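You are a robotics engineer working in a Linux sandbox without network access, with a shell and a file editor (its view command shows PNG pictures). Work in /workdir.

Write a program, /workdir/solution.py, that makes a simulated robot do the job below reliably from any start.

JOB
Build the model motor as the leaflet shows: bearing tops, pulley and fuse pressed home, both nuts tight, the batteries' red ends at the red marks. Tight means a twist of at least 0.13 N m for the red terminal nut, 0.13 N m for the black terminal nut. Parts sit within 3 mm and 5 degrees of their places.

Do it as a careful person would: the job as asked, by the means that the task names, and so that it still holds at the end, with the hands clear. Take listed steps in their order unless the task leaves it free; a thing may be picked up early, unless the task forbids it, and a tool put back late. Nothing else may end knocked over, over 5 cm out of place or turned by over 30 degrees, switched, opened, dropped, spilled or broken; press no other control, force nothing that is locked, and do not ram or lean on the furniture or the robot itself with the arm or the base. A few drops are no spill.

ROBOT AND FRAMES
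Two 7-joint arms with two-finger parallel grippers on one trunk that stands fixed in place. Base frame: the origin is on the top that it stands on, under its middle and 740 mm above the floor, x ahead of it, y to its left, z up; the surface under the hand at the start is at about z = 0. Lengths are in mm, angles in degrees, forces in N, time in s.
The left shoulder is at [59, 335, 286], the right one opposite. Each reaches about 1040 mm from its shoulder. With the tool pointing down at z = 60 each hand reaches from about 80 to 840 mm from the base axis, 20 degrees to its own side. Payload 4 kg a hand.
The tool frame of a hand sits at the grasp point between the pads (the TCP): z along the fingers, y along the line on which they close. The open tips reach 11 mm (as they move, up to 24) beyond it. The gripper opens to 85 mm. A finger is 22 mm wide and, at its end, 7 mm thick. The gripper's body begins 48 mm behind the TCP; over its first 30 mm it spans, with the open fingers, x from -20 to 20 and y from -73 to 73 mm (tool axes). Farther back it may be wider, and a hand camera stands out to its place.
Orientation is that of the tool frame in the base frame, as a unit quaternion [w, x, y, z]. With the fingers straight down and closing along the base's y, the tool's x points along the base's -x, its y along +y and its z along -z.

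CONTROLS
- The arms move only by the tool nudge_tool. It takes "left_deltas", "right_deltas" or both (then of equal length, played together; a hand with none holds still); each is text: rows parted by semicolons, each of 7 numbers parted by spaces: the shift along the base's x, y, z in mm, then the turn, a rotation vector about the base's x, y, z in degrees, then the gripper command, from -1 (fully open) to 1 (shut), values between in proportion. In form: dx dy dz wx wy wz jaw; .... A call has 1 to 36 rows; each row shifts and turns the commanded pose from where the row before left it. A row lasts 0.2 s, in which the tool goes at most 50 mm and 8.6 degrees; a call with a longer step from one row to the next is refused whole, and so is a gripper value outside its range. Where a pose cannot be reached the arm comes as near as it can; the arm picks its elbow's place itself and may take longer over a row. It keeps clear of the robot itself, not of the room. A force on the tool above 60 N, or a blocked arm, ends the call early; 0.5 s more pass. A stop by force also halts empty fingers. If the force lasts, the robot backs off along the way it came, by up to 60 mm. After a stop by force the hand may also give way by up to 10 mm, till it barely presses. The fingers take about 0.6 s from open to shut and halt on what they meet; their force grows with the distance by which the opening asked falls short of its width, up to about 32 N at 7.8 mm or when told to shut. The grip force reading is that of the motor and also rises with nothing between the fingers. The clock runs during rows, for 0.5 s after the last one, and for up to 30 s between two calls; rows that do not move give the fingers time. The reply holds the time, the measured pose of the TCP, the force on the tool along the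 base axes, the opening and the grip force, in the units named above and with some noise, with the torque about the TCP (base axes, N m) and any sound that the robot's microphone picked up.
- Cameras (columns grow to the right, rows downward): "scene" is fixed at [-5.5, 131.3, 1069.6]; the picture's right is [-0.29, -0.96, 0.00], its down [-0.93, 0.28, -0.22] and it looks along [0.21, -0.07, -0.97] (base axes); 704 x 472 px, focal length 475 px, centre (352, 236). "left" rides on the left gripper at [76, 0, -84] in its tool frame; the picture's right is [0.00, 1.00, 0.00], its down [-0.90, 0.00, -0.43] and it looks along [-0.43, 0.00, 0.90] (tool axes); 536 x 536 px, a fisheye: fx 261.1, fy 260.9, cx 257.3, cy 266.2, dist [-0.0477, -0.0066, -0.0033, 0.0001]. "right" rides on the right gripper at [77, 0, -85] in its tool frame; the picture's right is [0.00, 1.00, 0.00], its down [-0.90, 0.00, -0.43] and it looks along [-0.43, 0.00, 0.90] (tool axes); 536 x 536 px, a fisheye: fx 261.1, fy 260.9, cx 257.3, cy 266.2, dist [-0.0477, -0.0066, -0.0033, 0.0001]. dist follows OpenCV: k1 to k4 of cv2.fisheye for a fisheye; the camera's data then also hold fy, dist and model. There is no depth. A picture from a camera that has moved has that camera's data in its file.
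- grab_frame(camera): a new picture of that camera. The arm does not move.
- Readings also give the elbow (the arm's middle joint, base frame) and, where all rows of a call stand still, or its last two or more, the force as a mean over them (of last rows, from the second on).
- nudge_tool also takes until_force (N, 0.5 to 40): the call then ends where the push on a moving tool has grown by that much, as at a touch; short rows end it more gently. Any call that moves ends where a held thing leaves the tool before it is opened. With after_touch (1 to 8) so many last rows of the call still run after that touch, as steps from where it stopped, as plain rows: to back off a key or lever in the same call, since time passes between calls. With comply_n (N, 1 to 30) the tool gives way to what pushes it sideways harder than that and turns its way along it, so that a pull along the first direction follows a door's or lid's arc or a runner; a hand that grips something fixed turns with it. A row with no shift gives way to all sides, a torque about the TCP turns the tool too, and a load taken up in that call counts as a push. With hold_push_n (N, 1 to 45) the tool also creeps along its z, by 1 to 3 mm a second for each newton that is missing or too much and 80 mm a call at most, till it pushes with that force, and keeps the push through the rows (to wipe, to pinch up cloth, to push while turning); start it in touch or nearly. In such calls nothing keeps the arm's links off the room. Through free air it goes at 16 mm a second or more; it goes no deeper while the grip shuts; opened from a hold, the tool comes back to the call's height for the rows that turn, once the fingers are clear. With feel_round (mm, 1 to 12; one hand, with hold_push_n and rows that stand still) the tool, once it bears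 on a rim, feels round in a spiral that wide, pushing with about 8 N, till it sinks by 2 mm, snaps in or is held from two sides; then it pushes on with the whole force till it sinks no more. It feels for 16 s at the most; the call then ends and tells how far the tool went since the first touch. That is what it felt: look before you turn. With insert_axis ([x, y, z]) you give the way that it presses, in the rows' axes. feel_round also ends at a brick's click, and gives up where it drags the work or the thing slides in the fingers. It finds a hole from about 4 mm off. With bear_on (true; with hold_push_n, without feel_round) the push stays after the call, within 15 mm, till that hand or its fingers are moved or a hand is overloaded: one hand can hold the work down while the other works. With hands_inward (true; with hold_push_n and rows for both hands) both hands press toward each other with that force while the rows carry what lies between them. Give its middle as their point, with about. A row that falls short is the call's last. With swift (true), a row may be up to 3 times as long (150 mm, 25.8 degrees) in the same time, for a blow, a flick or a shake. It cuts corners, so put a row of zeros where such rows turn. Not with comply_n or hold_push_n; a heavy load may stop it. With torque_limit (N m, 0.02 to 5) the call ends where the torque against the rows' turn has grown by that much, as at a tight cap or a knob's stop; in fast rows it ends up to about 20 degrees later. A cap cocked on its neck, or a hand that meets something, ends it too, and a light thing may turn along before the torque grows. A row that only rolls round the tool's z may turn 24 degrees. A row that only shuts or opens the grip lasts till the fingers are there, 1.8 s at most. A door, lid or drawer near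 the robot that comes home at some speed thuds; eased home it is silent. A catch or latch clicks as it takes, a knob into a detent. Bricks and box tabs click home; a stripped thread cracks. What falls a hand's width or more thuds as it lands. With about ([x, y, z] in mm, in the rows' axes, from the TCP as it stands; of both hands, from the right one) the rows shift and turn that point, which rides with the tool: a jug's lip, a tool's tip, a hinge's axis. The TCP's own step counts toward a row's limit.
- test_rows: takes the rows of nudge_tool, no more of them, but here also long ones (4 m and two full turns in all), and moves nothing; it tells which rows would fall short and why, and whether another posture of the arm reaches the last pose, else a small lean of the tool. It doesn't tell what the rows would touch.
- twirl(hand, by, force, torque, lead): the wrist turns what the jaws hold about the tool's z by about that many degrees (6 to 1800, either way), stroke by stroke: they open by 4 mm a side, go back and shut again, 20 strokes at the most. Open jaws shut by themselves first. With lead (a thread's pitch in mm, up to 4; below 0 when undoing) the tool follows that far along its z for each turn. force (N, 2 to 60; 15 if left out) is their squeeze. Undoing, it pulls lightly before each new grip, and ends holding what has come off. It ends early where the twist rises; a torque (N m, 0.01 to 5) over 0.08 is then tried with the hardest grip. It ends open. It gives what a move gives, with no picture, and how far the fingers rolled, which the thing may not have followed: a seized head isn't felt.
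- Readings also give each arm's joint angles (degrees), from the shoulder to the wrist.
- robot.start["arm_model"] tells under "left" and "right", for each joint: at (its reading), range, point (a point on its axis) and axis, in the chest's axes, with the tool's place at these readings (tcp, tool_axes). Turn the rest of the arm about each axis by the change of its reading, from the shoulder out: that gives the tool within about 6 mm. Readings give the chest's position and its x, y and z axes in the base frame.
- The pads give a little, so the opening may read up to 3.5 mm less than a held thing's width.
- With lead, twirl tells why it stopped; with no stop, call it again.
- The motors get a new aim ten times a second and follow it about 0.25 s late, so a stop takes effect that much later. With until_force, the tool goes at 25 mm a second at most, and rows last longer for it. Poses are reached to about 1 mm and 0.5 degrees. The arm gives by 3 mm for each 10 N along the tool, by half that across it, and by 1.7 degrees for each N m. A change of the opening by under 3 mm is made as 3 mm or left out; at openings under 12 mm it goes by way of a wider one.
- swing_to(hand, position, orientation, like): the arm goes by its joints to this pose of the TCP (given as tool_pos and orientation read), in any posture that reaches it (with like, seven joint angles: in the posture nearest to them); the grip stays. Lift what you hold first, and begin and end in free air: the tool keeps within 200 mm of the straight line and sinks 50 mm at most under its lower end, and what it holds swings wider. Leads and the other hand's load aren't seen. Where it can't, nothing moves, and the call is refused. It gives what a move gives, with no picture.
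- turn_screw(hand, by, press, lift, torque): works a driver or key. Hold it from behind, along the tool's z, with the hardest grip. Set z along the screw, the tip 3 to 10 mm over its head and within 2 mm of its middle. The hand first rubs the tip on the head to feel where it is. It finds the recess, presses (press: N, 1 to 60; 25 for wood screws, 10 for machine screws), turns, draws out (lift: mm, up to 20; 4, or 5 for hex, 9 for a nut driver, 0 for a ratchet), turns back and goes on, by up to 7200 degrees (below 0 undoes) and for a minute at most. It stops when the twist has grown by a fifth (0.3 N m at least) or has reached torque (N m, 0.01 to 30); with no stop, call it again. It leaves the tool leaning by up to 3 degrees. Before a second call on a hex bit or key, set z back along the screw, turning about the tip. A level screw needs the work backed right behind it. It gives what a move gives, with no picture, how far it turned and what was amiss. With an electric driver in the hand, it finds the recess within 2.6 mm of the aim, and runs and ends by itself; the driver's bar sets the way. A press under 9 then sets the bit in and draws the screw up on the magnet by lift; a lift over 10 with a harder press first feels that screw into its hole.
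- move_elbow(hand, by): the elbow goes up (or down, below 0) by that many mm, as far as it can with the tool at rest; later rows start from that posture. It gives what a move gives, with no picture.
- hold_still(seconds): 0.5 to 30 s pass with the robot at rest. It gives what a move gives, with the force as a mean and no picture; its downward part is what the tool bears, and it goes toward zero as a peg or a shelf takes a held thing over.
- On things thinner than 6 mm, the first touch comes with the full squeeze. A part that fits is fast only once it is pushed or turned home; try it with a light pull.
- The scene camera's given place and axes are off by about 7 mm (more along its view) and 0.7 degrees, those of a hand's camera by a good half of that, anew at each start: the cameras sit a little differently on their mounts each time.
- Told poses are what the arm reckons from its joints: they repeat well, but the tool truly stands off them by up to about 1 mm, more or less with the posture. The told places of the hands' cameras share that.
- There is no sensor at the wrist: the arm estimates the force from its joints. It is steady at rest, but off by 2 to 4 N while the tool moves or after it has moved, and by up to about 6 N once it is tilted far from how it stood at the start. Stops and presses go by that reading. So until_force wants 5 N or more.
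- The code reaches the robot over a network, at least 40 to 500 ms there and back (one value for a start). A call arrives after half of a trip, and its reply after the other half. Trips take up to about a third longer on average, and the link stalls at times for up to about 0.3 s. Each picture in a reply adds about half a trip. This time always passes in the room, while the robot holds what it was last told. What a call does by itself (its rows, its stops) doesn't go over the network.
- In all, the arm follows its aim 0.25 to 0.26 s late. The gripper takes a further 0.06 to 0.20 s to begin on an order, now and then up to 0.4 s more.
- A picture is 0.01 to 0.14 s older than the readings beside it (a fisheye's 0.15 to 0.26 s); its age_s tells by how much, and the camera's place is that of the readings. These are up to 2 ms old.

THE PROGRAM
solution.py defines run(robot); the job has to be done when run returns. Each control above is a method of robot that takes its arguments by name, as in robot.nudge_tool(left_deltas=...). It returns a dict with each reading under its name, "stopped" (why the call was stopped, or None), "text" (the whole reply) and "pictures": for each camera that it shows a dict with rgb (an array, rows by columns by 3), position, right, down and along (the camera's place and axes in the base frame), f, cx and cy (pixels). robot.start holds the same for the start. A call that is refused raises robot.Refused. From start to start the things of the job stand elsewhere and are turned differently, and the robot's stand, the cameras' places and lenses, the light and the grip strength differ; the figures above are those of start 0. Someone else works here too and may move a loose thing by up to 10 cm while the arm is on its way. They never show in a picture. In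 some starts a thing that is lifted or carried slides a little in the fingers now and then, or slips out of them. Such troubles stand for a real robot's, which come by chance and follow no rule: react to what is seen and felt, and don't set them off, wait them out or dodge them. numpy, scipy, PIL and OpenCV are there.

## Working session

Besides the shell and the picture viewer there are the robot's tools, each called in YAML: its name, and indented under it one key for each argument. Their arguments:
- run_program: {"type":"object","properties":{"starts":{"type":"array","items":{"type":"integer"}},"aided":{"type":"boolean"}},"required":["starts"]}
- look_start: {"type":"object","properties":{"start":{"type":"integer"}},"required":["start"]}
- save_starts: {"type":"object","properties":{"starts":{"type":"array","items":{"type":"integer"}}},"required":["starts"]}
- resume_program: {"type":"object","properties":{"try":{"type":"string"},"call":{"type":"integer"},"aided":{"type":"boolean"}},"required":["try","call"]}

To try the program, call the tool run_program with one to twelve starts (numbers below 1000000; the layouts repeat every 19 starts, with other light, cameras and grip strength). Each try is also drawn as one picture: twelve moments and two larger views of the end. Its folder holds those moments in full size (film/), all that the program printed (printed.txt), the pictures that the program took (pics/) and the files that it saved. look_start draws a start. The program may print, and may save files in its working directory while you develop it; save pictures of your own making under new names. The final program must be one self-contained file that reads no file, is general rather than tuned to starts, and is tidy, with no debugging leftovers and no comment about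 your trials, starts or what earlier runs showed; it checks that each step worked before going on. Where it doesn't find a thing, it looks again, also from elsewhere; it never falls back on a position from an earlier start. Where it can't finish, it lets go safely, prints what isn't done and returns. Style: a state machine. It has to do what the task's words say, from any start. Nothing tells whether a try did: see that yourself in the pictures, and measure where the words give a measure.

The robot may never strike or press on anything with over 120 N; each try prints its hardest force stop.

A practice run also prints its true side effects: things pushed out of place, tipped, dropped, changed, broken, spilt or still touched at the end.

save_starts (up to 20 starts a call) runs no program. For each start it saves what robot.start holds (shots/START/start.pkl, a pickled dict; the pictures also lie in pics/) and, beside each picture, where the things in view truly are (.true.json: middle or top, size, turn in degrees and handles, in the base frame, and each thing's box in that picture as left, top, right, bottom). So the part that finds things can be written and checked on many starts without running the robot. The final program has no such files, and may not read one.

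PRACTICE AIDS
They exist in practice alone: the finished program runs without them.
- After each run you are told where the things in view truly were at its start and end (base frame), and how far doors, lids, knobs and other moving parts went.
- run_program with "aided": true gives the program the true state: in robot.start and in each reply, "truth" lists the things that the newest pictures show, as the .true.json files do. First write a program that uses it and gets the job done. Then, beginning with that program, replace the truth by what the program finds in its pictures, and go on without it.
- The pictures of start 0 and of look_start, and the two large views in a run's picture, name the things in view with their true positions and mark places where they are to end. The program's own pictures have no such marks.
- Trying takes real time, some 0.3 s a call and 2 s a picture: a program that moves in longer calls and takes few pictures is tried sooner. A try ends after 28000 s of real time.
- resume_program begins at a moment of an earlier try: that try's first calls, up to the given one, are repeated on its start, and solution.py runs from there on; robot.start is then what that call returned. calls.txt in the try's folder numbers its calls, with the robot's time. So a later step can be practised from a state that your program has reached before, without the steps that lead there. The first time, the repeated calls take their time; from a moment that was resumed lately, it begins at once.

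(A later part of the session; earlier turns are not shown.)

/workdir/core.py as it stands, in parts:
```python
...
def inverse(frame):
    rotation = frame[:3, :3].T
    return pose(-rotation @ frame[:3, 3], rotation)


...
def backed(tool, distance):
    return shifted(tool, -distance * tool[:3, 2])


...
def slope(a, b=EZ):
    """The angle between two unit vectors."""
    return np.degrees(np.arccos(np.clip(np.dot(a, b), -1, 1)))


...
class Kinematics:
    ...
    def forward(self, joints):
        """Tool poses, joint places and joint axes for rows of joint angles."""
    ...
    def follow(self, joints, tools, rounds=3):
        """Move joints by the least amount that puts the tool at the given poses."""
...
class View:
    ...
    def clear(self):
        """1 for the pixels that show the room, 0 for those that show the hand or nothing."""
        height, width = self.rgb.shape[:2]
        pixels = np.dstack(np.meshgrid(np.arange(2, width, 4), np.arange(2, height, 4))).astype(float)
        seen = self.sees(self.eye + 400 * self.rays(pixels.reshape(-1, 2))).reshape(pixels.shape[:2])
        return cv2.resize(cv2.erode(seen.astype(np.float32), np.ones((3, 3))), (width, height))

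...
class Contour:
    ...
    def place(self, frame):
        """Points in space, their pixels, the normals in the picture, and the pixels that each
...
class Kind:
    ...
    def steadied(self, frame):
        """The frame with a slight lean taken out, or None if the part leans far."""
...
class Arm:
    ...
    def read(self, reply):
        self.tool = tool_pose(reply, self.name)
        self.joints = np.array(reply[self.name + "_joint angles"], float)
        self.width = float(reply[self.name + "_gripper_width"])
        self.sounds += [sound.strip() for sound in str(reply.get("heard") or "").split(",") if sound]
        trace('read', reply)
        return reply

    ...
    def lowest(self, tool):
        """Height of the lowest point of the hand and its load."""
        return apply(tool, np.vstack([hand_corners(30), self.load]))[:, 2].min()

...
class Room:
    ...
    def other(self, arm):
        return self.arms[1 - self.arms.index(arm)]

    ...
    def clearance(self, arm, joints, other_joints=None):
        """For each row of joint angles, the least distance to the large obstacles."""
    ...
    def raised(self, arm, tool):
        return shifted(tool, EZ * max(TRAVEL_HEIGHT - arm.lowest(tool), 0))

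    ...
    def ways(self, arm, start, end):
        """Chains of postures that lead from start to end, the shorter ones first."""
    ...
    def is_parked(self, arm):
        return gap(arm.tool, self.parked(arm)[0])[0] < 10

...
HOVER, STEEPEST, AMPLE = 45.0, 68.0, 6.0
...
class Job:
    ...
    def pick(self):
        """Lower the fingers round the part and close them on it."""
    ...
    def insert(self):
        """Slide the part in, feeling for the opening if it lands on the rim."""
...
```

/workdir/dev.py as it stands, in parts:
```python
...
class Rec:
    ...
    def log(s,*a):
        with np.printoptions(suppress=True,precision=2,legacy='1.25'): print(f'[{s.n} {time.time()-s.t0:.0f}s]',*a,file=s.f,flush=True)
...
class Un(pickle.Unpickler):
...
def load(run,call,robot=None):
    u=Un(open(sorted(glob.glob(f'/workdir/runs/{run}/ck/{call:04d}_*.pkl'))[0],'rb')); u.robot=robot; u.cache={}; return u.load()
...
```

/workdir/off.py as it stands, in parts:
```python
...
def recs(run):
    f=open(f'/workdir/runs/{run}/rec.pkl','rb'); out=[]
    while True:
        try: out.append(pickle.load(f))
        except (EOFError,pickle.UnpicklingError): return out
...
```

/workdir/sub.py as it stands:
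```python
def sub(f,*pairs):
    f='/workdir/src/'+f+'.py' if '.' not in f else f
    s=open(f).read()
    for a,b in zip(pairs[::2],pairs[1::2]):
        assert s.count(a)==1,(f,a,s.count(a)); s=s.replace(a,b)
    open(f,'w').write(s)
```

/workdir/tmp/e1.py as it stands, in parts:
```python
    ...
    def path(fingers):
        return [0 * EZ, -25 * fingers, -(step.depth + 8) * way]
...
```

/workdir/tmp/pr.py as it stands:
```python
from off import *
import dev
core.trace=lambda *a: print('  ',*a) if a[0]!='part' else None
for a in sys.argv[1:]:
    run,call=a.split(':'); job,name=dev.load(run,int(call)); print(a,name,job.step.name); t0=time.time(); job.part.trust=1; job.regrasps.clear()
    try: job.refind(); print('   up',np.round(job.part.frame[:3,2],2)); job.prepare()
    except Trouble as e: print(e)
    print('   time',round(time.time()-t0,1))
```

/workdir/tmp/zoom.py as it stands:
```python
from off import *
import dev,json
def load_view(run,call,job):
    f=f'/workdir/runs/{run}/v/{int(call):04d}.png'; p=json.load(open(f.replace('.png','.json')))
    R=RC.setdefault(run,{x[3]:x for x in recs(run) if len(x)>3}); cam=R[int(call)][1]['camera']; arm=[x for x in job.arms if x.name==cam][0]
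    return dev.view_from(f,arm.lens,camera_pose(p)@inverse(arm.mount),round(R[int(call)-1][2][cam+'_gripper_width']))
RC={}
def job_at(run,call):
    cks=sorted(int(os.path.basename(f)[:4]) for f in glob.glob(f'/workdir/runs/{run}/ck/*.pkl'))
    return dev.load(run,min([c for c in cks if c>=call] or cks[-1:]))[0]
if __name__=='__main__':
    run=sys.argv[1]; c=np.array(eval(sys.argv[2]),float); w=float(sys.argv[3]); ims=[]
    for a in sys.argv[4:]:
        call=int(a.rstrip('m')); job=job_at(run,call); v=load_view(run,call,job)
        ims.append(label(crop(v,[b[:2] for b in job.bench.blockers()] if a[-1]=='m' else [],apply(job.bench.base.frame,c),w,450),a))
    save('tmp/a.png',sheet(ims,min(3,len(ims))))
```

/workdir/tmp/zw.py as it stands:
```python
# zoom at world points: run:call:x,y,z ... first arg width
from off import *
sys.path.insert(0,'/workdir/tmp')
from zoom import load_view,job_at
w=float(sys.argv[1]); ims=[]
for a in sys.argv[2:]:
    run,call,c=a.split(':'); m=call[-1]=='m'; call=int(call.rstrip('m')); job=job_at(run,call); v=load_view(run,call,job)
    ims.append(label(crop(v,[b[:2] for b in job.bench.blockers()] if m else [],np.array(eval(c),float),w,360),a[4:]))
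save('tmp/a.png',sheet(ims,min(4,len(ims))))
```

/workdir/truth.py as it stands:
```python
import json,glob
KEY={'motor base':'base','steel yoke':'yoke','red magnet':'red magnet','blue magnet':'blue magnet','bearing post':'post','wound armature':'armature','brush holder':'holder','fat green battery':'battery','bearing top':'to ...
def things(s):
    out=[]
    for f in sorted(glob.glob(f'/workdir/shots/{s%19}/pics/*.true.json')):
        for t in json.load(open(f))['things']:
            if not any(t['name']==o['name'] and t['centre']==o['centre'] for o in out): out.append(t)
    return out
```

run_program:
  starts: [39,40,42,43,45,46,47,48]
  aided: true

```text
start 39: the program ran to its end; ended at 2309 s after 924 calls; force stops 0; side effects: none; picture: runs/023_start39/film.png
truly, at the start (base frame, mm): motor base middle [270.0, 41.0, 34.0], turned 167.0 degrees; steel yoke middle [434.0, 219.0, 28.0], turned -90.0 degrees; red magnet middle [305.0, 206.0, 20.0], turned -69.0 degrees; blue magnet middle [389.0, 372.0, 20.0], turned -5.0 degrees; bearing post middle [478.0, 273.0, 31.0], turned 84.0 degrees; bearing post middle [392.0, -223.0, 31.0], turned -109.0 degrees; wound armature middle [443.0, -232.0, 29.0], turned -97.0 degrees; brush holder middle [283.0, -160.0, 29.0], turned -90.0 degrees; brush holder middle [290.0, -329.0, 29.0], turned -18.0 degrees; fat green battery middle [83.0, 217.0, 13.0], turned 107.0 degrees; fat green battery middle [148.0, 254.0, 13.0], turned -8.0 degrees; bearing top middle [339.0, 263.0, 11.0], turned 150.0 degrees; bearing top middle [394.0, -169.0, 11.0], turned -85.0 degrees; orange pulley middle [389.0, -318.0, 12.0], turned 75.0 degrees; red terminal nut middle [310.0, -275.0, 12.0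], turned -90.0 degrees; black terminal nut middle [239.0, -246.0, 12.0], turned 160.0 degrees
truly, at the end (base frame, mm): motor base middle [269.0, 41.0, 34.0], turned 167.0 degrees; steel yoke middle [287.0, 11.0, 37.0], turned -13.0 degrees; red magnet middle [281.0, -16.0, 58.0], turned 167.0 degrees; blue magnet middle [293.0, 38.0, 58.0], turned 167.0 degrees; bearing post middle [203.0, 30.0, 41.0], turned -13.0 degrees; bearing post middle [324.0, 2.0, 41.0], turned -13.0 degrees; wound armature middle [257.0, 18.0, 58.0], turned 169.0 degrees; brush holder middle [226.0, -3.0, 38.0], turned 167.0 degrees; brush holder middle [238.0, 49.0, 38.0], turned -13.0 degrees; fat green battery middle [286.0, 91.0, 27.0], turned 167.0 degrees; fat green battery middle [348.0, 76.0, 27.0], turned 167.0 degrees; bearing top middle [324.0, 2.0, 68.0], turned -12.0 degrees; bearing top middle [203.0, 30.0, 68.0], turned 166.0 degrees; orange pulley middle [187.0, 34.0, 58.0], turned -103.0 degrees; red terminal nut middle [224.0, -12.0, 69.0], turned -152.0 degrees; black terminal nut middle [240.0, 58.0, 69.0], turned 150.0 degrees
pulley: the fingers did not close on the part
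pulley: the part is not where it was
The motor is built.

start 40: the program ran to its end; ended at 3305 s after 1333 calls; force stops 0; side effects: none; picture: runs/023_start40/film.png
truly, at the start (base frame, mm): motor base middle [209.0, 58.0, 34.0], turned -13.0 degrees; steel yoke middle [383.0, 278.0, 28.0], turned -90.0 degrees; red magnet middle [446.0, 462.0, 15.0], turned 175.0 degrees; blue magnet middle [270.0, 270.0, 20.0], turned 62.0 degrees; bearing post middle [357.0, 431.0, 31.0], turned 90.0 degrees; bearing post middle [329.0, -141.0, 31.0], turned 89.0 degrees; wound armature middle [393.0, -182.0, 29.0], turned -97.0 degrees; brush holder middle [233.0, -110.0, 29.0], turned -90.0 degrees; brush holder middle [233.0, -165.0, 29.0], turned -90.0 degrees; fat green battery middle [225.0, 375.0, 18.0], turned -90.0 degrees; fat green battery middle [68.0, 239.0, 13.0], turned 158.0 degrees; bearing top middle [301.0, 353.0, 11.0], turned -48.0 degrees; bearing top middle [281.0, -190.0, 11.0], turned 79.0 degrees; orange pulley middle [307.0, -252.0, 12.0], turned 21.0 degrees; red terminal nut middle [257.0, -301.0, 7.0], turned 93.0 degrees; black terminal nut middle [45.0, -228.0, 7.0], turned -8.0 degrees
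truly, at the end (base frame, mm): motor base middle [213.0, 61.0, 34.0], turned -12.0 degrees; steel yoke middle [195.0, 91.0, 37.0], turned 169.0 degrees; red magnet middle [201.0, 118.0, 58.0], turned -11.0 degrees; blue magnet middle [190.0, 64.0, 58.0], turned 169.0 degrees; bearing post middle [279.0, 74.0, 41.0], turned -12.0 degrees; bearing post middle [158.0, 99.0, 41.0], turned -12.0 degrees; wound armature middle [226.0, 85.0, 58.0], turned -8.0 degrees; brush holder middle [255.0, 106.0, 38.0], turned -11.0 degrees; brush holder middle [245.0, 54.0, 38.0], turned 168.0 degrees; fat green battery middle [137.0, 24.0, 27.0], turned -12.0 degrees; fat green battery middle [198.0, 9.0, 27.0], turned -11.0 degrees; bearing top middle [158.0, 99.0, 68.0], turned -12.0 degrees; bearing top middle [279.0, 74.0, 68.0], turned -11.0 degrees; orange pulley middle [297.0, 70.0, 58.0], turned 78.0 degrees; red terminal nut middle [257.0, 115.0, 69.0], turned -38.0 degrees; black terminal nut middle [243.0, 45.0, 69.0], turned -8.0 degrees
black side brush holder: the left arm was stopped (left hand): the held thing left the tool; the commanded pose is now the measured one
red nut: the right arm was stopped (right hand): the held thing left the tool; the commanded pose is now the measured one
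fuse: the left arm was stopped in row 3 (left hand): the held thing left the tool; the commanded pose is now the measured one
fuse: the part is not in its seat
fuse: the part is not in its seat
rear battery: the right arm was stopped in row 5 (right hand): the held thing left the tool; the commanded pose is now the measured one
The motor is built.

start 42: the program ran to its end; ended at 2344 s after 955 calls; force stops 0; side effects: none; picture: runs/023_start42/film.png
truly, at the start (base frame, mm): motor base middle [217.0, -11.0, 34.0], turned -175.0 degrees; steel yoke middle [383.0, 178.0, 28.0], turned -90.0 degrees; red magnet middle [263.0, 271.0, 20.0], turned 87.0 degrees; blue magnet middle [302.0, 329.0, 20.0], turned -121.0 degrees; bearing post middle [297.0, 170.0, 32.0], turned -90.0 degrees; bearing post middle [344.0, -274.0, 31.0], turned -167.0 degrees; wound armature middle [393.0, -282.0, 29.0], turned -98.0 degrees; brush holder middle [395.0, -159.0, 24.0], turned -99.0 degrees; brush holder middle [249.0, -396.0, 24.0], turned 128.0 degrees; fat green battery middle [99.0, 184.0, 13.0], turned 68.0 degrees; fat green battery middle [184.0, 266.0, 18.0], turned 72.0 degrees; bearing top middle [300.0, 251.0, 11.0], turned 71.0 degrees; bearing top middle [300.0, -247.0, 11.0], turned 138.0 degrees; orange pulley middle [308.0, -370.0, 12.0], turned 99.0 degrees; red terminal nut middle [260.0, -325.0, 12.0], turned -90.0 degrees; black terminal nut middle [143.0, -333.0, 9.0], turned 90.0 degrees
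truly, at the end (base frame, mm): motor base middle [218.0, -10.0, 34.0], turned -175.0 degrees; steel yoke middle [245.0, -34.0, 37.0], turned 5.0 degrees; red magnet middle [247.0, -62.0, 58.0], turned 5.0 degrees; blue magnet middle [242.0, -6.0, 58.0], turned 5.0 degrees; bearing post middle [282.0, -30.0, 41.0], turned 5.0 degrees; bearing post middle [159.0, -42.0, 41.0], turned 5.0 degrees; wound armature middle [213.0, -37.0, 58.0], turned 178.0 degrees; brush holder middle [192.0, -65.0, 38.0], turned -176.0 degrees; brush holder middle [187.0, -13.0, 38.0], turned 5.0 degrees; fat green battery middle [99.0, 184.0, 13.0], turned 68.0 degrees; fat green battery middle [184.0, 265.0, 18.0], turned 72.0 degrees; bearing top middle [282.0, -30.0, 68.0], turned 5.0 degrees; bearing top middle [159.0, -42.0, 68.0], turned 5.0 degrees; orange pulley middle [141.0, -43.0, 58.0], turned 95.0 degrees; red terminal nut middle [192.0, -75.0, 69.0], turned 171.0 degrees; black terminal nut middle [384.0, 51.0, 7.0], turned -61.0 degrees
rear post: the fingers did not close on the part
rear post: the fingers did not close on the part
pulley: the fingers did not close on the part
black nut: there is no free way for the right arm
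black nut: there is no free way for the right arm
black nut: there is no free way for the right arm
black nut: there is no free way for the right arm
black nut: there is no free way for the right arm
black nut: no grasp is good enough
black nut: no grasp is good enough
black nut: no grasp is good enough
black nut: no grasp is good enough
black nut: no grasp is good enough
Not done: black nut, fuse, rear battery, front battery

start 43: the program ran to its end; ended at 2486 s after 1000 calls; force stops 0; side effects: none; picture: runs/023_start43/film.png
truly, at the start (base frame, mm): motor base middle [282.0, 55.0, 34.0], turned -178.0 degrees; steel yoke middle [433.0, 228.0, 28.0], turned -90.0 degrees; red magnet middle [443.0, 168.0, 15.0], turned 170.0 degrees; blue magnet middle [330.0, 300.0, 20.0], turned -6.0 degrees; bearing post middle [404.0, 280.0, 31.0], turned 25.0 degrees; bearing post middle [303.0, -93.0, 26.0], turned 51.0 degrees; wound armature middle [443.0, -232.0, 29.0], turned -97.0 degrees; brush holder middle [283.0, -160.0, 29.0], turned -90.0 degrees; brush holder middle [283.0, -215.0, 29.0], turned -90.0 degrees; fat green battery middle [243.0, 374.0, 18.0], turned 145.0 degrees; fat green battery middle [242.0, 211.0, 18.0], turned -62.0 degrees; bearing top middle [313.0, 227.0, 11.0], turned 15.0 degrees; bearing top middle [356.0, -201.0, 11.0], turned -37.0 degrees; orange pulley middle [375.0, -319.0, 12.0], turned -36.0 degrees; red terminal nut middle [310.0, -275.0, 12.0], turned -90.0 degrees; black terminal nut middle [104.0, -261.0, 7.0], turned 40.0 degrees
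truly, at the end (base frame, mm): motor base middle [279.0, 60.0, 34.0], turned 179.0 degrees; steel yoke middle [302.0, 34.0, 37.0], turned 179.0 degrees; red magnet middle [302.0, 6.0, 58.0], turned -1.0 degrees; blue magnet middle [303.0, 61.0, 58.0], turned 179.0 degrees; bearing post middle [340.0, 33.0, 41.0], turned -1.0 degrees; bearing post middle [217.0, 36.0, 41.0], turned -1.0 degrees; wound armature middle [272.0, 34.0, 58.0], turned 178.0 degrees; brush holder middle [247.0, 61.0, 38.0], turned -1.0 degrees; brush holder middle [246.0, 9.0, 38.0], turned 179.0 degrees; fat green battery middle [285.0, 114.0, 27.0], turned 179.0 degrees; fat green battery middle [349.0, 111.0, 27.0], turned 179.0 degrees; bearing top middle [217.0, 36.0, 68.0], turned -1.0 degrees; bearing top middle [340.0, 33.0, 68.0], turned 179.0 degrees; orange pulley middle [199.0, 36.0, 58.0], turned -91.0 degrees; red terminal nut middle [246.0, -1.0, 69.0], turned -120.0 degrees; black terminal nut middle [247.0, 71.0, 69.0], turned 57.0 degrees
fuse: a finger met something on its way down
The motor is built.

start 45: the program ran to its end; ended at 2682 s after 1092 calls; force stops 0; side effects: none; picture: runs/023_start45/film.png
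truly, at the start (base frame, mm): motor base middle [283.0, -94.0, 34.0], turned 173.0 degrees; steel yoke middle [395.0, 142.0, 28.0], turned 172.0 degrees; red magnet middle [333.0, 286.0, 20.0], turned -1.0 degrees; blue magnet middle [335.0, 249.0, 20.0], turned -124.0 degrees; bearing post middle [440.0, 234.0, 31.0], turned 151.0 degrees; bearing post middle [384.0, -329.0, 31.0], turned 97.0 degrees; wound armature middle [443.0, -332.0, 29.0], turned -95.0 degrees; brush holder middle [284.0, -260.0, 29.0], turned -90.0 degrees; brush holder middle [284.0, -315.0, 29.0], turned -90.0 degrees; fat green battery middle [244.0, 274.0, 18.0], turned 91.0 degrees; fat green battery middle [235.0, 136.0, 18.0], turned -107.0 degrees; bearing top middle [327.0, 148.0, 11.0], turned -3.0 degrees; bearing top middle [398.0, -267.0, 11.0], turned 17.0 degrees; orange pulley middle [352.0, -396.0, 12.0], turned 9.0 degrees; red terminal nut middle [299.0, -372.0, 12.0], turned 24.0 degrees; black terminal nut middle [226.0, -332.0, 13.0], turned -90.0 degrees
truly, at the end (base frame, mm): motor base middle [280.0, -89.0, 34.0], turned 170.0 degrees; steel yoke middle [299.0, -119.0, 37.0], turned -10.0 degrees; red magnet middle [294.0, -146.0, 58.0], turned -10.0 degrees; blue magnet middle [304.0, -91.0, 58.0], turned 170.0 degrees; bearing post middle [337.0, -125.0, 41.0], turned 170.0 degrees; bearing post middle [214.0, -104.0, 41.0], turned 170.0 degrees; wound armature middle [268.0, -114.0, 58.0], turned 166.0 degrees; brush holder middle [240.0, -136.0, 38.0], turned 168.0 degrees; brush holder middle [248.0, -83.0, 38.0], turned -10.0 degrees; fat green battery middle [356.0, -49.0, 27.0], turned 170.0 degrees; fat green battery middle [294.0, -39.0, 27.0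], turned 170.0 degrees; bearing top middle [337.0, -125.0, 68.0], turned 170.0 degrees; bearing top middle [214.0, -104.0, 68.0], turned 170.0 degrees; orange pulley middle [196.0, -101.0, 58.0], turned -100.0 degrees; red terminal nut middle [238.0, -145.0, 69.0], turned 73.0 degrees; black terminal nut middle [250.0, -74.0, 69.0], turned 2.0 degrees
front post: the fingers did not close on the part
black nut: the left arm was stopped (left hand): the held thing left the tool; the commanded pose is now the measured one
The motor is built.

start 46: the program ran to its end; ended at 856 s after 361 calls; force stops 0; side effects: none; picture: runs/023_start46/film.png
truly, at the start (base frame, mm): motor base middle [302.0, -133.0, 34.0], turned -11.0 degrees; steel yoke middle [433.0, 78.0, 28.0], turned -90.0 degrees; red magnet middle [431.0, 154.0, 20.0], turned 44.0 degrees; blue magnet middle [380.0, 212.0, 20.0], turned 110.0 degrees; bearing post middle [310.0, 17.0, 27.0], turned 112.0 degrees; bearing post middle [339.0, -246.0, 12.0], turned -127.0 degrees; wound armature middle [443.0, -382.0, 29.0], turned -97.0 degrees; brush holder middle [284.0, -310.0, 29.0], turned -90.0 degrees; brush holder middle [308.0, -447.0, 29.0], turned 72.0 degrees; fat green battery middle [275.0, 175.0, 18.0], turned -90.0 degrees; fat green battery middle [100.0, 77.0, 13.0], turned -163.0 degrees; bearing top middle [369.0, 162.0, 11.0], turned -4.0 degrees; bearing top middle [381.0, -336.0, 11.0], turned 67.0 degrees; orange pulley middle [375.0, -435.0, 12.0], turned -90.0 degrees; red terminal nut middle [288.0, -405.0, 12.0], turned 11.0 degrees; black terminal nut middle [244.0, -467.0, 12.0], turned -160.0 degrees
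truly, at the end (base frame, mm): motor base middle [302.0, -133.0, 34.0], turned -11.0 degrees; steel yoke middle [283.0, -103.0, 37.0], turned 169.0 degrees; red magnet middle [289.0, -76.0, 58.0], turned -11.0 degrees; blue magnet middle [277.0, -131.0, 58.0], turned -11.0 degrees; bearing post middle [246.0, -95.0, 41.0], turned 169.0 degrees; bearing post middle [339.0, -246.0, 12.0], turned -127.0 degrees; wound armature middle [443.0, -382.0, 29.0], turned -97.0 degrees; brush holder middle [284.0, -310.0, 29.0], turned -90.0 degrees; brush holder middle [308.0, -447.0, 29.0], turned 72.0 degrees; fat green battery middle [275.0, 175.0, 18.0], turned -90.0 degrees; fat green battery middle [100.0, 77.0, 13.0], turned -163.0 degrees; bearing top middle [369.0, 162.0, 11.0], turned -4.0 degrees; bearing top middle [381.0, -336.0, 11.0], turned 67.0 degrees; orange pulley middle [375.0, -435.0, 12.0], turned -90.0 degrees; red terminal nut middle [288.0, -405.0, 12.0], turned 11.0 degrees; black terminal nut middle [244.0, -467.0, 12.0], turned -160.0 degrees
front post: there is no way to take the part
front post: there is no way to take the part
front post: there is no way to take the part
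front post: there is no way to take the part
front post: there is no way to take the part
front post: there is no way to take the part
front post: there is no way to take the part
front post: there is no way to take the part
front post: there is no way to take the part
front post: there is no way to take the part
Not done: front post, armature, rear bearing top, front bearing top, pulley, red side brush holder, black side brush holder, red nut, black nut, fuse, rear battery, front battery

start 47: the program ran to its end; ended at 2746 s after 1137 calls; force stops 0; side effects: none; picture: runs/023_start47/film.png
truly, at the start (base frame, mm): motor base middle [327.0, 15.0, 34.0], turned -99.0 degrees; steel yoke middle [433.0, 228.0, 28.0], turned -90.0 degrees; red magnet middle [288.0, 384.0, 20.0], turned 155.0 degrees; blue magnet middle [505.0, 317.0, 15.0], turned 81.0 degrees; bearing post middle [305.0, 269.0, 31.0], turned -21.0 degrees; bearing post middle [347.0, -160.0, 32.0], turned -90.0 degrees; wound armature middle [443.0, -232.0, 29.0], turned -98.0 degrees; brush holder middle [304.0, -281.0, 29.0], turned 129.0 degrees; brush holder middle [283.0, -215.0, 29.0], turned -90.0 degrees; fat green battery middle [275.0, 325.0, 18.0], turned -90.0 degrees; fat green battery middle [250.0, 286.0, 18.0], turned -179.0 degrees; bearing top middle [382.0, 282.0, 11.0], turned 129.0 degrees; bearing top middle [349.0, -229.0, 11.0], turned 71.0 degrees; orange pulley middle [375.0, -285.0, 12.0], turned -90.0 degrees; red terminal nut middle [296.0, -352.0, 9.0], turned -148.0 degrees; black terminal nut middle [242.0, -315.0, 12.0], turned 43.0 degrees
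truly, at the end (base frame, mm): motor base middle [324.0, 13.0, 34.0], turned -102.0 degrees; steel yoke middle [354.0, 31.0, 37.0], turned 78.0 degrees; red magnet middle [381.0, 25.0, 58.0], turned 78.0 degrees; blue magnet middle [326.0, 36.0, 58.0], turned 78.0 degrees; bearing post middle [361.0, 68.0, 41.0], turned -102.0 degrees; bearing post middle [336.0, -53.0, 41.0], turned 78.0 degrees; wound armature middle [348.0, 1.0, 58.0], turned -97.0 degrees; brush holder middle [369.0, -29.0, 38.0], turned -104.0 degrees; brush holder middle [317.0, -18.0, 38.0], turned 78.0 degrees; fat green battery middle [276.0, 28.0, 27.0], turned -102.0 degrees; fat green battery middle [285.0, 89.0, 27.0], turned -101.0 degrees; bearing top middle [361.0, 68.0, 68.0], turned -101.0 degrees; bearing top middle [336.0, -53.0, 68.0], turned -102.0 degrees; orange pulley middle [333.0, -70.0, 58.0], turned 169.0 degrees; red terminal nut middle [378.0, -31.0, 69.0], turned -105.0 degrees; black terminal nut middle [307.0, -17.0, 69.0], turned 52.0 degrees
red nut: there is no free way for the left arm
red nut: there is no free way for the left arm
fuse: a finger met something on its way down
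fuse: a finger met something on its way down
fuse: a finger met something on its way down
fuse: the part is not where it was
fuse: the fingers did not close on the part
fuse: the part is not where it was
The motor is built.

start 48: the program ran to its end; ended at 2144 s after 1001 calls; force stops 0; side effects: none; picture: runs/023_start48/film.png
truly, at the start (base frame, mm): motor base middle [333.0, 44.0, 34.0], turned -99.0 degrees; steel yoke middle [435.0, 218.0, 28.0], turned 96.0 degrees; red magnet middle [338.0, 250.0, 20.0], turned 71.0 degrees; blue magnet middle [314.0, 293.0, 20.0], turned 153.0 degrees; bearing post middle [486.0, 342.0, 31.0], turned -3.0 degrees; bearing post middle [315.0, -105.0, 26.0], turned -103.0 degrees; wound armature middle [443.0, -232.0, 29.0], turned -96.0 degrees; brush holder middle [283.0, -160.0, 29.0], turned -90.0 degrees; brush holder middle [283.0, -215.0, 29.0], turned -90.0 degrees; fat green battery middle [157.0, 209.0, 13.0], turned 38.0 degrees; fat green battery middle [275.0, 238.0, 18.0], turned -90.0 degrees; bearing top middle [361.0, 305.0, 11.0], turned -96.0 degrees; bearing top middle [347.0, -213.0, 11.0], turned -90.0 degrees; orange pulley middle [383.0, -317.0, 12.0], turned -68.0 degrees; red terminal nut middle [328.0, -265.0, 12.0], turned -170.0 degrees; black terminal nut middle [230.0, -304.0, 12.0], turned -134.0 degrees
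truly, at the end (base frame, mm): motor base middle [332.0, 43.0, 34.0], turned -99.0 degrees; steel yoke middle [361.0, 63.0, 37.0], turned -99.0 degrees; red magnet middle [388.0, 58.0, 58.0], turned -99.0 degrees; blue magnet middle [333.0, 67.0, 58.0], turned 81.0 degrees; bearing post middle [348.0, -22.0, 41.0], turned -99.0 degrees; bearing post middle [367.0, 101.0, 41.0], turned 81.0 degrees; wound armature middle [357.0, 33.0, 58.0], turned -104.0 degrees; brush holder middle [326.0, 12.0, 38.0], turned 81.0 degrees; brush holder middle [378.0, 3.0, 38.0], turned -99.0 degrees; fat green battery middle [280.0, 59.0, 27.0], turned -99.0 degrees; fat green battery middle [290.0, 117.0, 27.0], turned -99.0 degrees; bearing top middle [348.0, -22.0, 68.0], turned 81.0 degrees; bearing top middle [367.0, 101.0, 68.0], turned -99.0 degrees; orange pulley middle [345.0, -39.0, 58.0], turned -9.0 degrees; red terminal nut middle [388.0, 2.0, 69.0], turned -90.0 degrees; black terminal nut middle [317.0, 13.0, 69.0], turned -127.0 degrees
front bearing top: the part is not where it was
front bearing top: the fingers did not close on the part
front bearing top: the part is not where it was
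The motor is built.
```

```bash
cd /workdir && ls runs/023_start46 runs/023_start46/film | head -30; n=$(grep -m1 "== prepare front post" runs/023_start46/log.txt | sed -E 's/^\[([0-9]+).*/\1/'); ./lg 023_start46 $n $((n+1)) "XX" | head -60; ./py tmp/zw.py 160 023_start46:${n}m:339,-246,10 023_start46:${n}:339,-246,10
```

```text
runs/023_start46:
calls.txt
ck
film
film.png
log.txt
pics
printed.txt
rec.pkl
solution.py
v

runs/023_start46/film:
00_0s.png
01_34s.png
02_72s.png
03_102s.png
04_129s.png
05_194s.png
06_261s.png
07_328s.png
08_407s.png
09_533s.png
10_727s.png
11_856s.png
268 refind (0.75, ([ 337.8, -245.8, 12.3]), ([0.3, 2.2]), 1.5)
268 T part err [-1.2 0.2 0.3] tilt 91 90
268 == prepare front post
268 first 0.0 None
268 stop [0. 0. 1.] [135. 173.] 0.32
268 stop [0. 0. 1.] [135. 173.] 0.32
268 stop [0. 0. 1.] [114. -94.] 0.32
268 stop [0. 0. 1.] [114. -94.] 0.32
268 stop [0. 0. 1.] [132. 449.] 2.38
268 stop [0. 0. 1.] [132. 449.] 2.37
268 first 1.12 None
268 first 1.12 None
268 first 1.12 None
268 first 1.12 None
268 first 3.17 None
268 first 3.18 None
268 stop [0. 0. 1.] [135. 173.] 0.31
268 stop [0. 0. 1.] [135. 173.] 0.31
268 stop [0. 0. 1.] [114. -94.] 0.73
268 stop [0. 0. 1.] [114. -94.] 0.75
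268 stop [0. 0. 1.] [132. 449.] 2.45
268 stop [0. 0. 1.] [132. 449.] 2.6
268 first 2.11 None
268 first 2.11 None
268 first 2.36 None
268 first 2.37 None
268 first 3.39 None
268 first 3.48 None
268 TROUBLE there is no way to take the part
268 == recover front post
269 == take_stock front post
269 stock [] []
269 == choose front post
269 == sight front post
```

View /workdir/tmp/a.png

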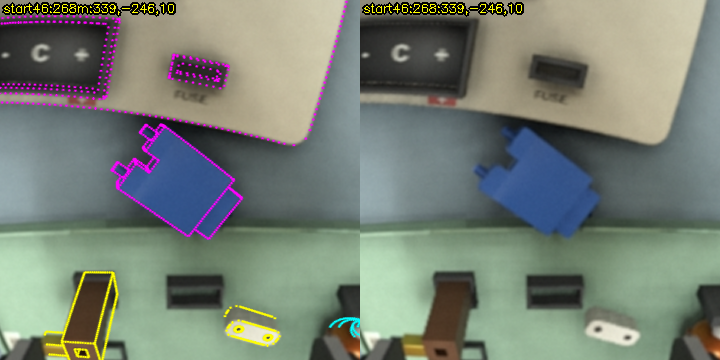

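```bash
cd /workdir && cat > tmp/e8.py <<'E'
import sys; sys.path.insert(0,'/workdir')
from sub import sub
sub('e_kit','''    def steadied(self, frame):
        """The frame with a slight lean taken out, or None if the part leans far."""''','''    def steadied(self, frame, most=12):
        """The frame with its lean taken out, or None if the part leans by more than most."""''','slope(lean, upward) > 12:','slope(lean, upward) > most:')
sub('j_grasp','part.kind.steadied(part.frame)','part.kind.steadied(part.frame, 40)')
E
python tmp/e8.py; ./py tmp/pr.py 023_start46:268 2>&1 | cut -c1-200 | tail -22; ./sl 023_start42 "black nut" | head -50
```

```text
   stop [0. 0. 1.] [132. 449.] 2.38
   stop [0. 0. 1.] [132. 449.] 2.37
   stop [-1.  0. -0.] [155. 156.] 3.23
   stop [-1.  0. -0.] [155. 156.] 3.35
   stop [-1.  0. -0.] [ 134. -111.] 3.34
   stop [-1.  0. -0.] [ 134. -111.] 3.91
   stop [-1.  0. -0.] [152. 432.] 3.35
   stop [-1.  0. -0.] [152. 432.] 3.63
   first 1.12 None
   first 1.12 None
   first 1.12 None
   first 1.12 None
   first 3.17 None
   first 3.18 None
   first 4.03 2.95
   first 4.14 None
   first 4.15 None
   first 4.15 None
   first 4.43 None
   first 4.71 None
   plan right 2.95 32.0 40 [14, 0] [20.4  0.   6.3] STAGE
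   time 18.6
699 check red nut [(0.73, 0.4), (0.75, 0.8), (0.75, 0.6)] [-0. -0.4 -0. ]
708 refind (0.76, ([ 138.8, -333.5, 8.7]), ([2.2, 4.7]), -0.6)
708 plan right 7.54 18.6 33 [60, 30] [16. 0. 29.4] STAGE
716 refind (0.73, ([ 140.8, -333.4, 11. ]), ([2.2, 1.5]), 1.6)
716 == pick black nut
720 closed 19.2 18.6 [ 0.4 -0.1 -0.2]
722 grasp 0.39 [-1.64 0. -0.01]
722 T inhand [-1.6 -0.6 -3.5] tilt 90 90
723 == set_down black nut
728 hold 0.37 0.28 0.28 0.16 0.10 0.20 0.22 0.0
728 T inhand [-0.4 0.2 -2.8] tilt 179 0
730 set -3.16
738 refind (0.58, ([382.7, 49.3, 5. ]), ([2.7, 1.6]), -2.4)
738 plan left 1.07 18.6 33 [0, 0] [ 0. 0. 28.4] 
744 refind (0.63, ([382.8, 49.6, 7. ]), ([ 14.1, 177.8]), -0.7)
744 plan right 6.17 18.6 33 [30, 60] [-13.8 0. -12.7] STAGE
752 refind (0.72, ([382.8, 49.5, 7.3]), ([0.1, 0.4]), 0.0)
752 == pick black nut
756 closed 18.9 18.6 [-0.9 0.4 -0.1]
758 grasp 0.77 [ 0.4 -0.33 0. ]
758 T inhand [ 0.7 0.2 -0. ] tilt 180 180
759 == set_down black nut
760 TROUBLE there is no free way for the right arm
760 == set_down black nut
763 hold 0.59 0.21 0.20 0.19 0.15 0.13 0.19 0.1
763 T inhand [ 0.8 0. -0. ] tilt 180 180
766 set -0.38
779 refind (0.74, ([385. , 50.2, 6.9]), ([0.4, 2.4]), -0.6)
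779 plan right 6.17 18.6 33 [30, 60] [-13.8 0. -12.7] STAGE
785 refind (0.74, ([385. , 50.2, 6.9]), ([0.4, 2.4]), -0.7)
785 == pick black nut
789 closed 19.2 18.6 [-0.1 -1.1 -1. ]
791 grasp 0.72 [ 0.6 -0.3 0. ]
791 T inhand [0.9 0.2 0.2] tilt 179 180
792 == set_down black nut
793 TROUBLE there is no free way for the right arm
793 == set_down black nut
796 hold 0.60 0.19 0.19 0.19 0.16 0.19 0.23 0.1
796 T inhand [ 1. 0. -0.1] tilt 179 180
799 set -0.26
812 refind (0.72, ([385.8, 51.7, 7.3]), ([2.3, 2.4]), -0.3)
812 plan right 6.17 18.6 33 [30, 60] [-13.8 0. -12.7] STAGE
819 refind (0.72, ([385.8, 51.7, 7.3]), ([0.3, 2.4]), -0.3)
819 == pick black nut
823 closed 18.9 18.6 [-0.3 -0.8 -0. ]
825 grasp 0.81 [ 0.39 -0.38 0. ]
825 T inhand [1.1 0.1 0. ] tilt 179 180
826 == set_down black nut
827 TROUBLE there is no free way for the right arm
827 == set_down black nut
```

```bash
cd /workdir && cat > tmp/sw.py <<'E'
from off import *
import dev
def lastck(run,call,state):
    for f in sorted(glob.glob(f'/workdir/runs/{run}/ck/{call:04d}_*.pkl')):
        u=dev.Un(open(f,'rb')); u.robot=None; u.cache={}; job,name=u.load()
        if name==state: return job
if __name__=='__main__':
    job=lastck('023_start42',759,'set_down'); arm=job.plan.arm; room=job.room
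    R={x[3]:x for x in recs('023_start42') if len(x)>3}; arm.sounds=[]; arm.read(R[760][2])
    st=job.spot; tool=room.raised(arm,st.frame@inverse(job.held)); end=arm.kinematics.follow(st.joints,tool,5)[0][0]
    print(np.round(arm.joints),np.round(arm.tool[:3,3]),np.round(arm.tool[:3,2],2)); print(np.round(end),np.round(tool[:3,3]),np.round(tool[:3,2],2))
    for way in room.ways(arm,arm.joints,end):
        out=[]
        for a,b in zip([arm.joints]+way,way):
            path=np.linspace(a,b,25); tools=arm.kinematics.forward(path)[0]; places=tools[:,:3,3]; clear=room.clearance(arm,path,room.other(arm).joints)
            out.append((round(min(arm.lowest(t) for t in tools)),round(clear.min()),round(places[:,2].min()-places[[0,-1],2].min()),round(np.linalg.norm(places-np.linspace(places[0],places[-1],25),axis=1).max())))
        print(np.round(way[0]),out)
E
./py tmp/sw.py | cut -c1-170; grep -n "REFUSED" runs/023_start4[27]/log.txt | cut -c1-250 | head; grep -h "no free way" runs/02[123]_*/log.txt | wc -l; ./py tmp/zw.py 45 023_start42:708:140,-333,9 023_start42:716:140,-333,9 023_start42:722:140,-333,9 023_start42:738:383,49,7
```

```text
[65. 43. -5. 84. 33. 70. 51.] [373.  59. 142.] [ 0.35 -0.35 -0.87]
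[ 152.   44.   25.  128.   19.   63. -157.] [  82. -155.  137.] [ 0.84 -0.22 -0.5 ]
[ 152.   44.   25.  128.   19.   63. -157.] [(70, -70, -33, 98)]
[ 69.  52. -54. 103.  52.  98. -83.] [(88, 34, -24, 41), (79, -61, -17, 34)]
[ 93.  31.   0. 107.  21.  67.  29.] [(114, 48, -1, 22), (86, -69, -18, 34)]
[ 91.  30.   0. 112.  37.  72. -50.] [(115, 63, 0, 18), (107, -61, -1, 31)]
[ 81.  24.   0. 111.  26.  66.  39.] [(115, 106, 0, 13), (96, -59, -7, 42)]
[ 75.  42.   0.  86.  43.  75. -32.] [(115, 106, 0, 3), (92, -68, -13, 90)]
[68. 39.  0. 81. 29. 74. 56.] [(115, 106, 0, 1), (82, -62, -21, 103)]
[  83.   42.    0.  103.   66.   70. -143.] [(114, 106, 0, 17), (113, -70, -1, 57)]
[ 158.   38.   33.  128.   18.   68. -151.] [(95, -66, -14, 89), (115, 40, 0, 1)]
[-14.  16. -86. 137.  60.  75. -45.] [(115, 106, 0, 16), (103, -38, -2, 54)]
[ 45.  -1.   0. 129.  36.  58.  69.] [(115, 106, 0, 46), (109, -49, 0, 67)]
[ 79.  35. -35.  99.  39.  95. -64.] [(115, 35, 0, 30), (109, -64, 0, 42)]
[ 93.  24.   0. 101.  20.  79.  34.] [(115, 62, 0, 21), (104, -67, -2, 44)]
[ 91.  22.   0. 106.  35.  83. -42.] [(115, 75, 0, 18), (115, -71, 0, 44)]
[ 81.  17.   0. 103.  24.  79.  45.] [(115, 106, 0, 15), (108, -71, 0, 55)]
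[ 75.  36.   0.  81.  41.  83. -24.] [(115, 106, 0, 3), (105, -64, -3, 104)]
[68. 35.  0. 74. 28. 85. 62.] [(115, 106, 0, 4), (96, -65, -8, 117)]
[  83.   34.    0.  100.   62.   75. -132.] [(115, 106, 0, 13), (115, -57, 0, 74)]
[107.   5.   0. 119.  14.  82.  23.] [(115, 11, 0, 60), (115, -43, 0, 20)]
[ 134.   23.    0.  123.   27.   90. -163.] [(115, -70, 0, 88), (115, 35, 0, 10)]
[ 61.  -9.   0. 128.  47.  73. -16.] [(115, 106, 0, 45), (115, -45, 0, 74)]
[ 45.  -7.   0. 118.  32.  72.  80.] [(115, 106, 0, 52), (114, -54, 0, 88)]
[102.  23.   0.  91.  29. 100. -42.] [(115, 24, 0, 25), (115, -65, 0, 52)]
[93. 18.  0. 89. 20. 95. 40.] [(115, 78, 0, 24), (113, -77, 0, 60)]
[ 91.  15.   0.  95.  35.  97. -32.] [(115, 90, 0, 21), (115, -71, 0, 66)]
[81. 12.  0. 91. 24. 96. 52.] [(115, 106, 0, 21), (114, -68, 0, 75)]
[ 75.  31.   0.  69.  41.  95. -13.] [(115, 106, 0, 13), (112, -77, 0, 127)]
[68. 32.  0. 60. 28. 99. 69.] [(115, 106, 0, 16), (105, -72, -2, 140)]
[  83.   26.    0.   92.   60.   83. -118.] [(115, 106, 0, 8), (115, -70, 0, 101)]
[107.  -1.   0. 106.  14. 102.  28.] [(115, 26, 0, 63), (115, -57, 0, 39)]
[ 134.   12.    0.  114.   28.  108. -154.] [(115, -70, 0, 83), (115, 24, 0, 22)]
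[ 61. -14.   0. 113.  44.  87.  -1.] [(115, 106, 0, 56), (115, -59, 0, 110)]
[ 45. -10.   0. 101.  30.  89.  90.] [(115, 106, 0, 61), (115, -67, 0, 121)]
[  81.  -24.    0.  130.   60.   86. -107.] [(115, 106, 0, 64), (115, -23, 0, 88)]
[68. 35.  0. 74. 28. 85. 62.] [(115, 106, 0, 4), (202, -60, -22, 97), (115, 35, 0, 10)]
runs/023_start42/log.txt:455:[617 922s] REFUSED swing_to it found no way there; nothing moved
8
```

View /workdir/tmp/a.png

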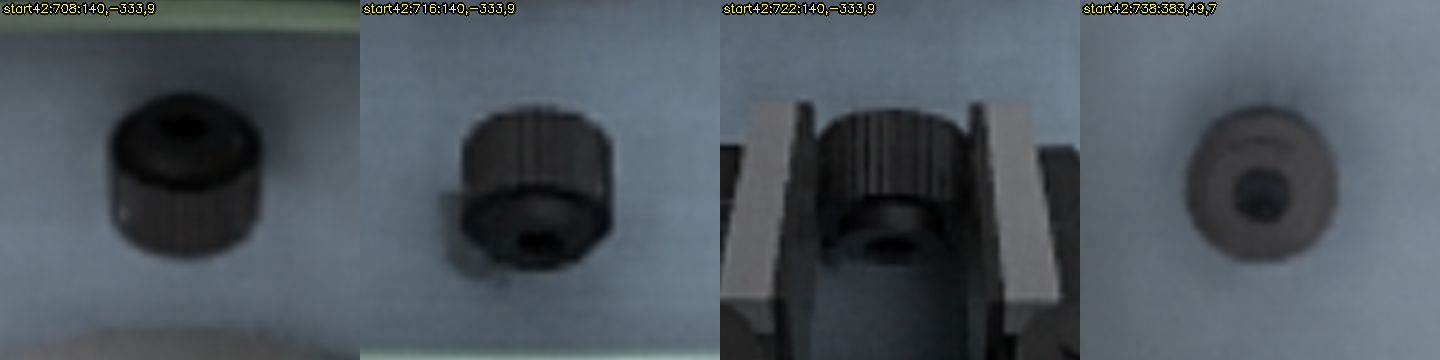

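```bash
cd /workdir && for r in 022_start25 023_start47; do n=$(grep -m1 "no free way" runs/$r/log.txt | sed -E 's/^\[([0-9]+).*/\1/'); ./lg $r $((n-22)) $((n+40)) "steady|base 0|first|stop |T |refind|== (sight|prepare|choose|recover|take)" | head -24; done; cat > tmp/sw2.py <<'E'
from off import *
import dev
sys.path.insert(0,'/workdir/tmp')
import re
for run in ('022_start25','023_start47'):
    for l in open(f'runs/{run}/log.txt'):
        if 'no free way' in l:
            n=int(l[1:].split()[0]); f=[f for f in sorted(glob.glob(f'runs/{run}/ck/*.pkl')) if int(os.path.basename(f)[:4])==n][-1]
            fs=sorted(glob.glob(f'runs/{run}/ck/*.pkl'))
            for f in fs:
                if int(os.path.basename(f)[:4])==n:
                    u=dev.Un(open(f,'rb')); u.robot=None; u.cache={}; job,name=u.load()
                    if name=='recover': print(run,n,job.plan.arm.name,'now',np.round(job.plan.arm.joints),'pick',np.round(job.plan.pick.joints),'place',np.round(job.plan.place.joints))
E
./py tmp/sw2.py
```

```text
707 plan left 4.94 18.6 33 [23, 23] [-19.6 0. 7. ] STAGE
707 == approach black nut
715 == pick black nut
719 closed 18.7 18.6 [-0.1 -0.6 0.5]
721 grasp 0.64 [ 0.33 -0.06 0. ]
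722 == set_down black nut
723 TROUBLE there is no free way for the left arm
723 == set_down black nut
727 hold 0.58 0.61 0.19 0.20 0.16 0.09 0.06 -0.0
729 set 0.13
742 plan right 4.85 18.6 33 [30, 60] [17.8 0. 24. ] STAGE
742 == approach black nut
749 == pick black nut
753 closed 19.1 18.6 [ 0.7 0.3 -0.2]
755 grasp 0.85 [-0.93 0.11 -0. ]
756 == set_down black nut
761 hold 0.91 0.90 0.88 0.07 0.00 0.00 0.00 -0.0
763 set -0.57
598 check black side brush holder [(0.76, 0.5), (0.77, 2.1), (0.77, 2.4)] [ 0.3 -0.2 0. ]
608 plan left 4.07 18.6 33 [13, 52] [ 9.2 0. 28.1] STAGE
608 == approach red nut
611 TROUBLE there is no free way for the left arm
611 stock [] []
621 plan left 3.83 18.6 33 [13, 52] [-10.1 0. 27. ] STAGE
621 == approach red nut
624 TROUBLE there is no free way for the left arm
624 stock [] []
634 plan right 4.1 18.6 33 [22, 30] [-10.8 0. 29.9] STAGE
634 == approach red nut
642 == pick red nut
646 closed 18.4 18.6 [-0.5 0.4 -0.5]
648 grasp 0.78 [ 0.91 -0.6 0. ]
649 == set_down red nut
022_start25 723 left now [ 72.  63.  -1.  36. -16.  65.  59.] pick [ 72.  69.  -0.  44. -20.  51.  65.] place [  79.   49.  -27.  105.   59.   52. -146.]
023_start47 611 left now [  60.   54.    1.   59.  -34.   56. -103.] pick [75. 65. -0. 50. 10. 55. 13.] place [  96.   63.   22.   95.    3.   73. -153.]
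023_start47 624 left now [  61.   54.    2.   59.  -34.   56. -104.] pick [75. 66. -0. 50. 10. 55. 11.] place [  88.   64.   22.   90.   -3.   79. -157.]
```

```bash
cd /workdir && cat > tmp/sw3.py <<'E'
from off import *
import dev
sys.path.insert(0,'/workdir/tmp')
from sw import lastck
def case(run,n,which):
    job=lastck(run,n,'recover'); arm=job.plan.arm; room=job.room
    if which=='pick': tool=room.raised(arm,backed(job.plan.pick.frame@job.plan.grasp,HOVER)); q=job.plan.pick.joints
    else: tool=room.raised(arm,job.plan.place.frame@inverse(job.held)); q=job.plan.place.joints
    return job,arm,room,arm.kinematics.follow(q,tool,5)[0][0]
CASES=(('023_start47',611,'pick'),('023_start47',624,'pick'),('022_start25',723,'place'),('023_start42',760,'place'))
if __name__=='__main__':
  for c in CASES[:3]:
    job,arm,room,end=case(*c); print(c,np.round(arm.joints),np.round(end),room.clearance(arm,np.array([arm.joints,end]),room.other(arm).joints),room.is_parked(room.other(arm)))
    for way in list(room.ways(arm,arm.joints,end))[:8]:
        out=[]
        for a,b in zip([arm.joints]+way,way):
            path=np.linspace(a,b,25); tools=arm.kinematics.forward(path)[0]; places=tools[:,:3,3]; clear=room.clearance(arm,path,room.other(arm).joints)
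            out.append((round(min(arm.lowest(t) for t in tools)),round(clear.min()),round(places[:,2].min()-places[[0,-1],2].min()),round(np.linalg.norm(places-np.linspace(places[0],places[-1],25),axis=1).max())))
        print('  ',np.round(way[0]),out)
E
./py tmp/sw3.py | cut -c1-190
```

```text
('023_start47', 611, 'pick') [  60.   54.    1.   59.  -34.   56. -103.] [75. 58. -1. 43.  9. 69. 14.] [85.94135135 19.53069356] True
   [75. 58. -1. 43.  9. 69. 14.] [(97, 17, -13, 21)]
   [ 68.  54.  -0.  48. -11.  68. -46.] [(114, 32, 0, 7), (115, 10, 0, 5)]
   [  61.   51.   -0.   62.  -32.   55. -106.] [(114, 78, 0, 0), (110, 16, -6, 19)]
   [76. 55. -0. 45.  9. 70. 14.] [(106, 14, -4, 22), (115, 18, 0, 0)]
   [ 67.  56.  -0.  41. -11.  72. -46.] [(114, 25, 0, 7), (115, 0, 0, 5)]
   [  60.   52.   -0.   57.  -31.   59. -108.] [(114, 60, 0, 0), (115, 14, -2, 19)]
   [ 66.  56.  -0.  41. -11.  72. -45.] [(114, 31, 0, 7), (115, 1, 0, 5)]
   [  60.   52.   -0.   56.  -31.   60. -107.] [(114, 62, 0, 0), (115, 14, -2, 19)]
('023_start47', 624, 'pick') [  61.   54.    2.   59.  -34.   56. -104.] [75. 58. -1. 43. 10. 70. 13.] [84.02788341 19.1809926 ] True
   [75. 58. -1. 43. 10. 70. 13.] [(98, 17, -14, 21)]
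   [ 68.  54.  -0.  47. -11.  68. -47.] [(116, 31, 0, 7), (115, 10, 0, 5)]
   [  61.   50.   -0.   62.  -31.   55. -107.] [(116, 77, 0, 0), (111, 16, -5, 19)]
   [76. 56. -0. 44.  9. 71. 13.] [(107, 14, -4, 22), (115, 17, 0, 0)]
   [ 67.  56.  -0.  41. -11.  73. -47.] [(116, 24, 0, 8), (115, 0, 0, 5)]
   [  61.   51.   -0.   57.  -30.   59. -108.] [(116, 60, 0, 0), (115, 14, -2, 18)]
   [ 66.  56.  -0.  41. -11.  73. -46.] [(116, 29, 0, 8), (115, 0, 0, 5)]
   [  60.   52.   -0.   56.  -30.   60. -108.] [(116, 60, 0, 0), (115, 14, -2, 18)]
('022_start25', 723, 'place') [ 72.  63.  -1.  36. -16.  65.  59.] [  74.   37.  -34.  100.   47.   64. -131.] [34.06275926 67.7804164 ] True
   [  74.   37.  -34.  100.   47.   64. -131.] [(84, -15, -30, 41)]
   [ 73.  62.  -0.  31. -16.  71.  58.] [(115, 29, 0, 0), (99, -11, -14, 38)]
   [ 82.  27.   0.  96.   1.  58. -26.] [(115, -6, 0, 24), (114, 68, 0, 27)]
   [ 71.  18.  -0. 115. -29.  34.  79.] [(115, 0, 0, 39), (101, 50, -12, 71)]
   [  96.   28.    0.   98.   26.   59. -111.] [(113, -37, -1, 33), (115, 50, 0, 9)]
   [ 13.   1.   0. 118.   1.  61.  43.] [(115, 3, 0, 178), (115, 68, 0, 90)]
   [ -8.  10.   0. 113. -20.  72. 144.] [(115, 4, 0, 207), (115, 68, 0, 98)]
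   [ 21. -13.   0. 134.  13.  38. -29.] [(115, 0, 0, 182), (115, 68, 0, 84)]
```

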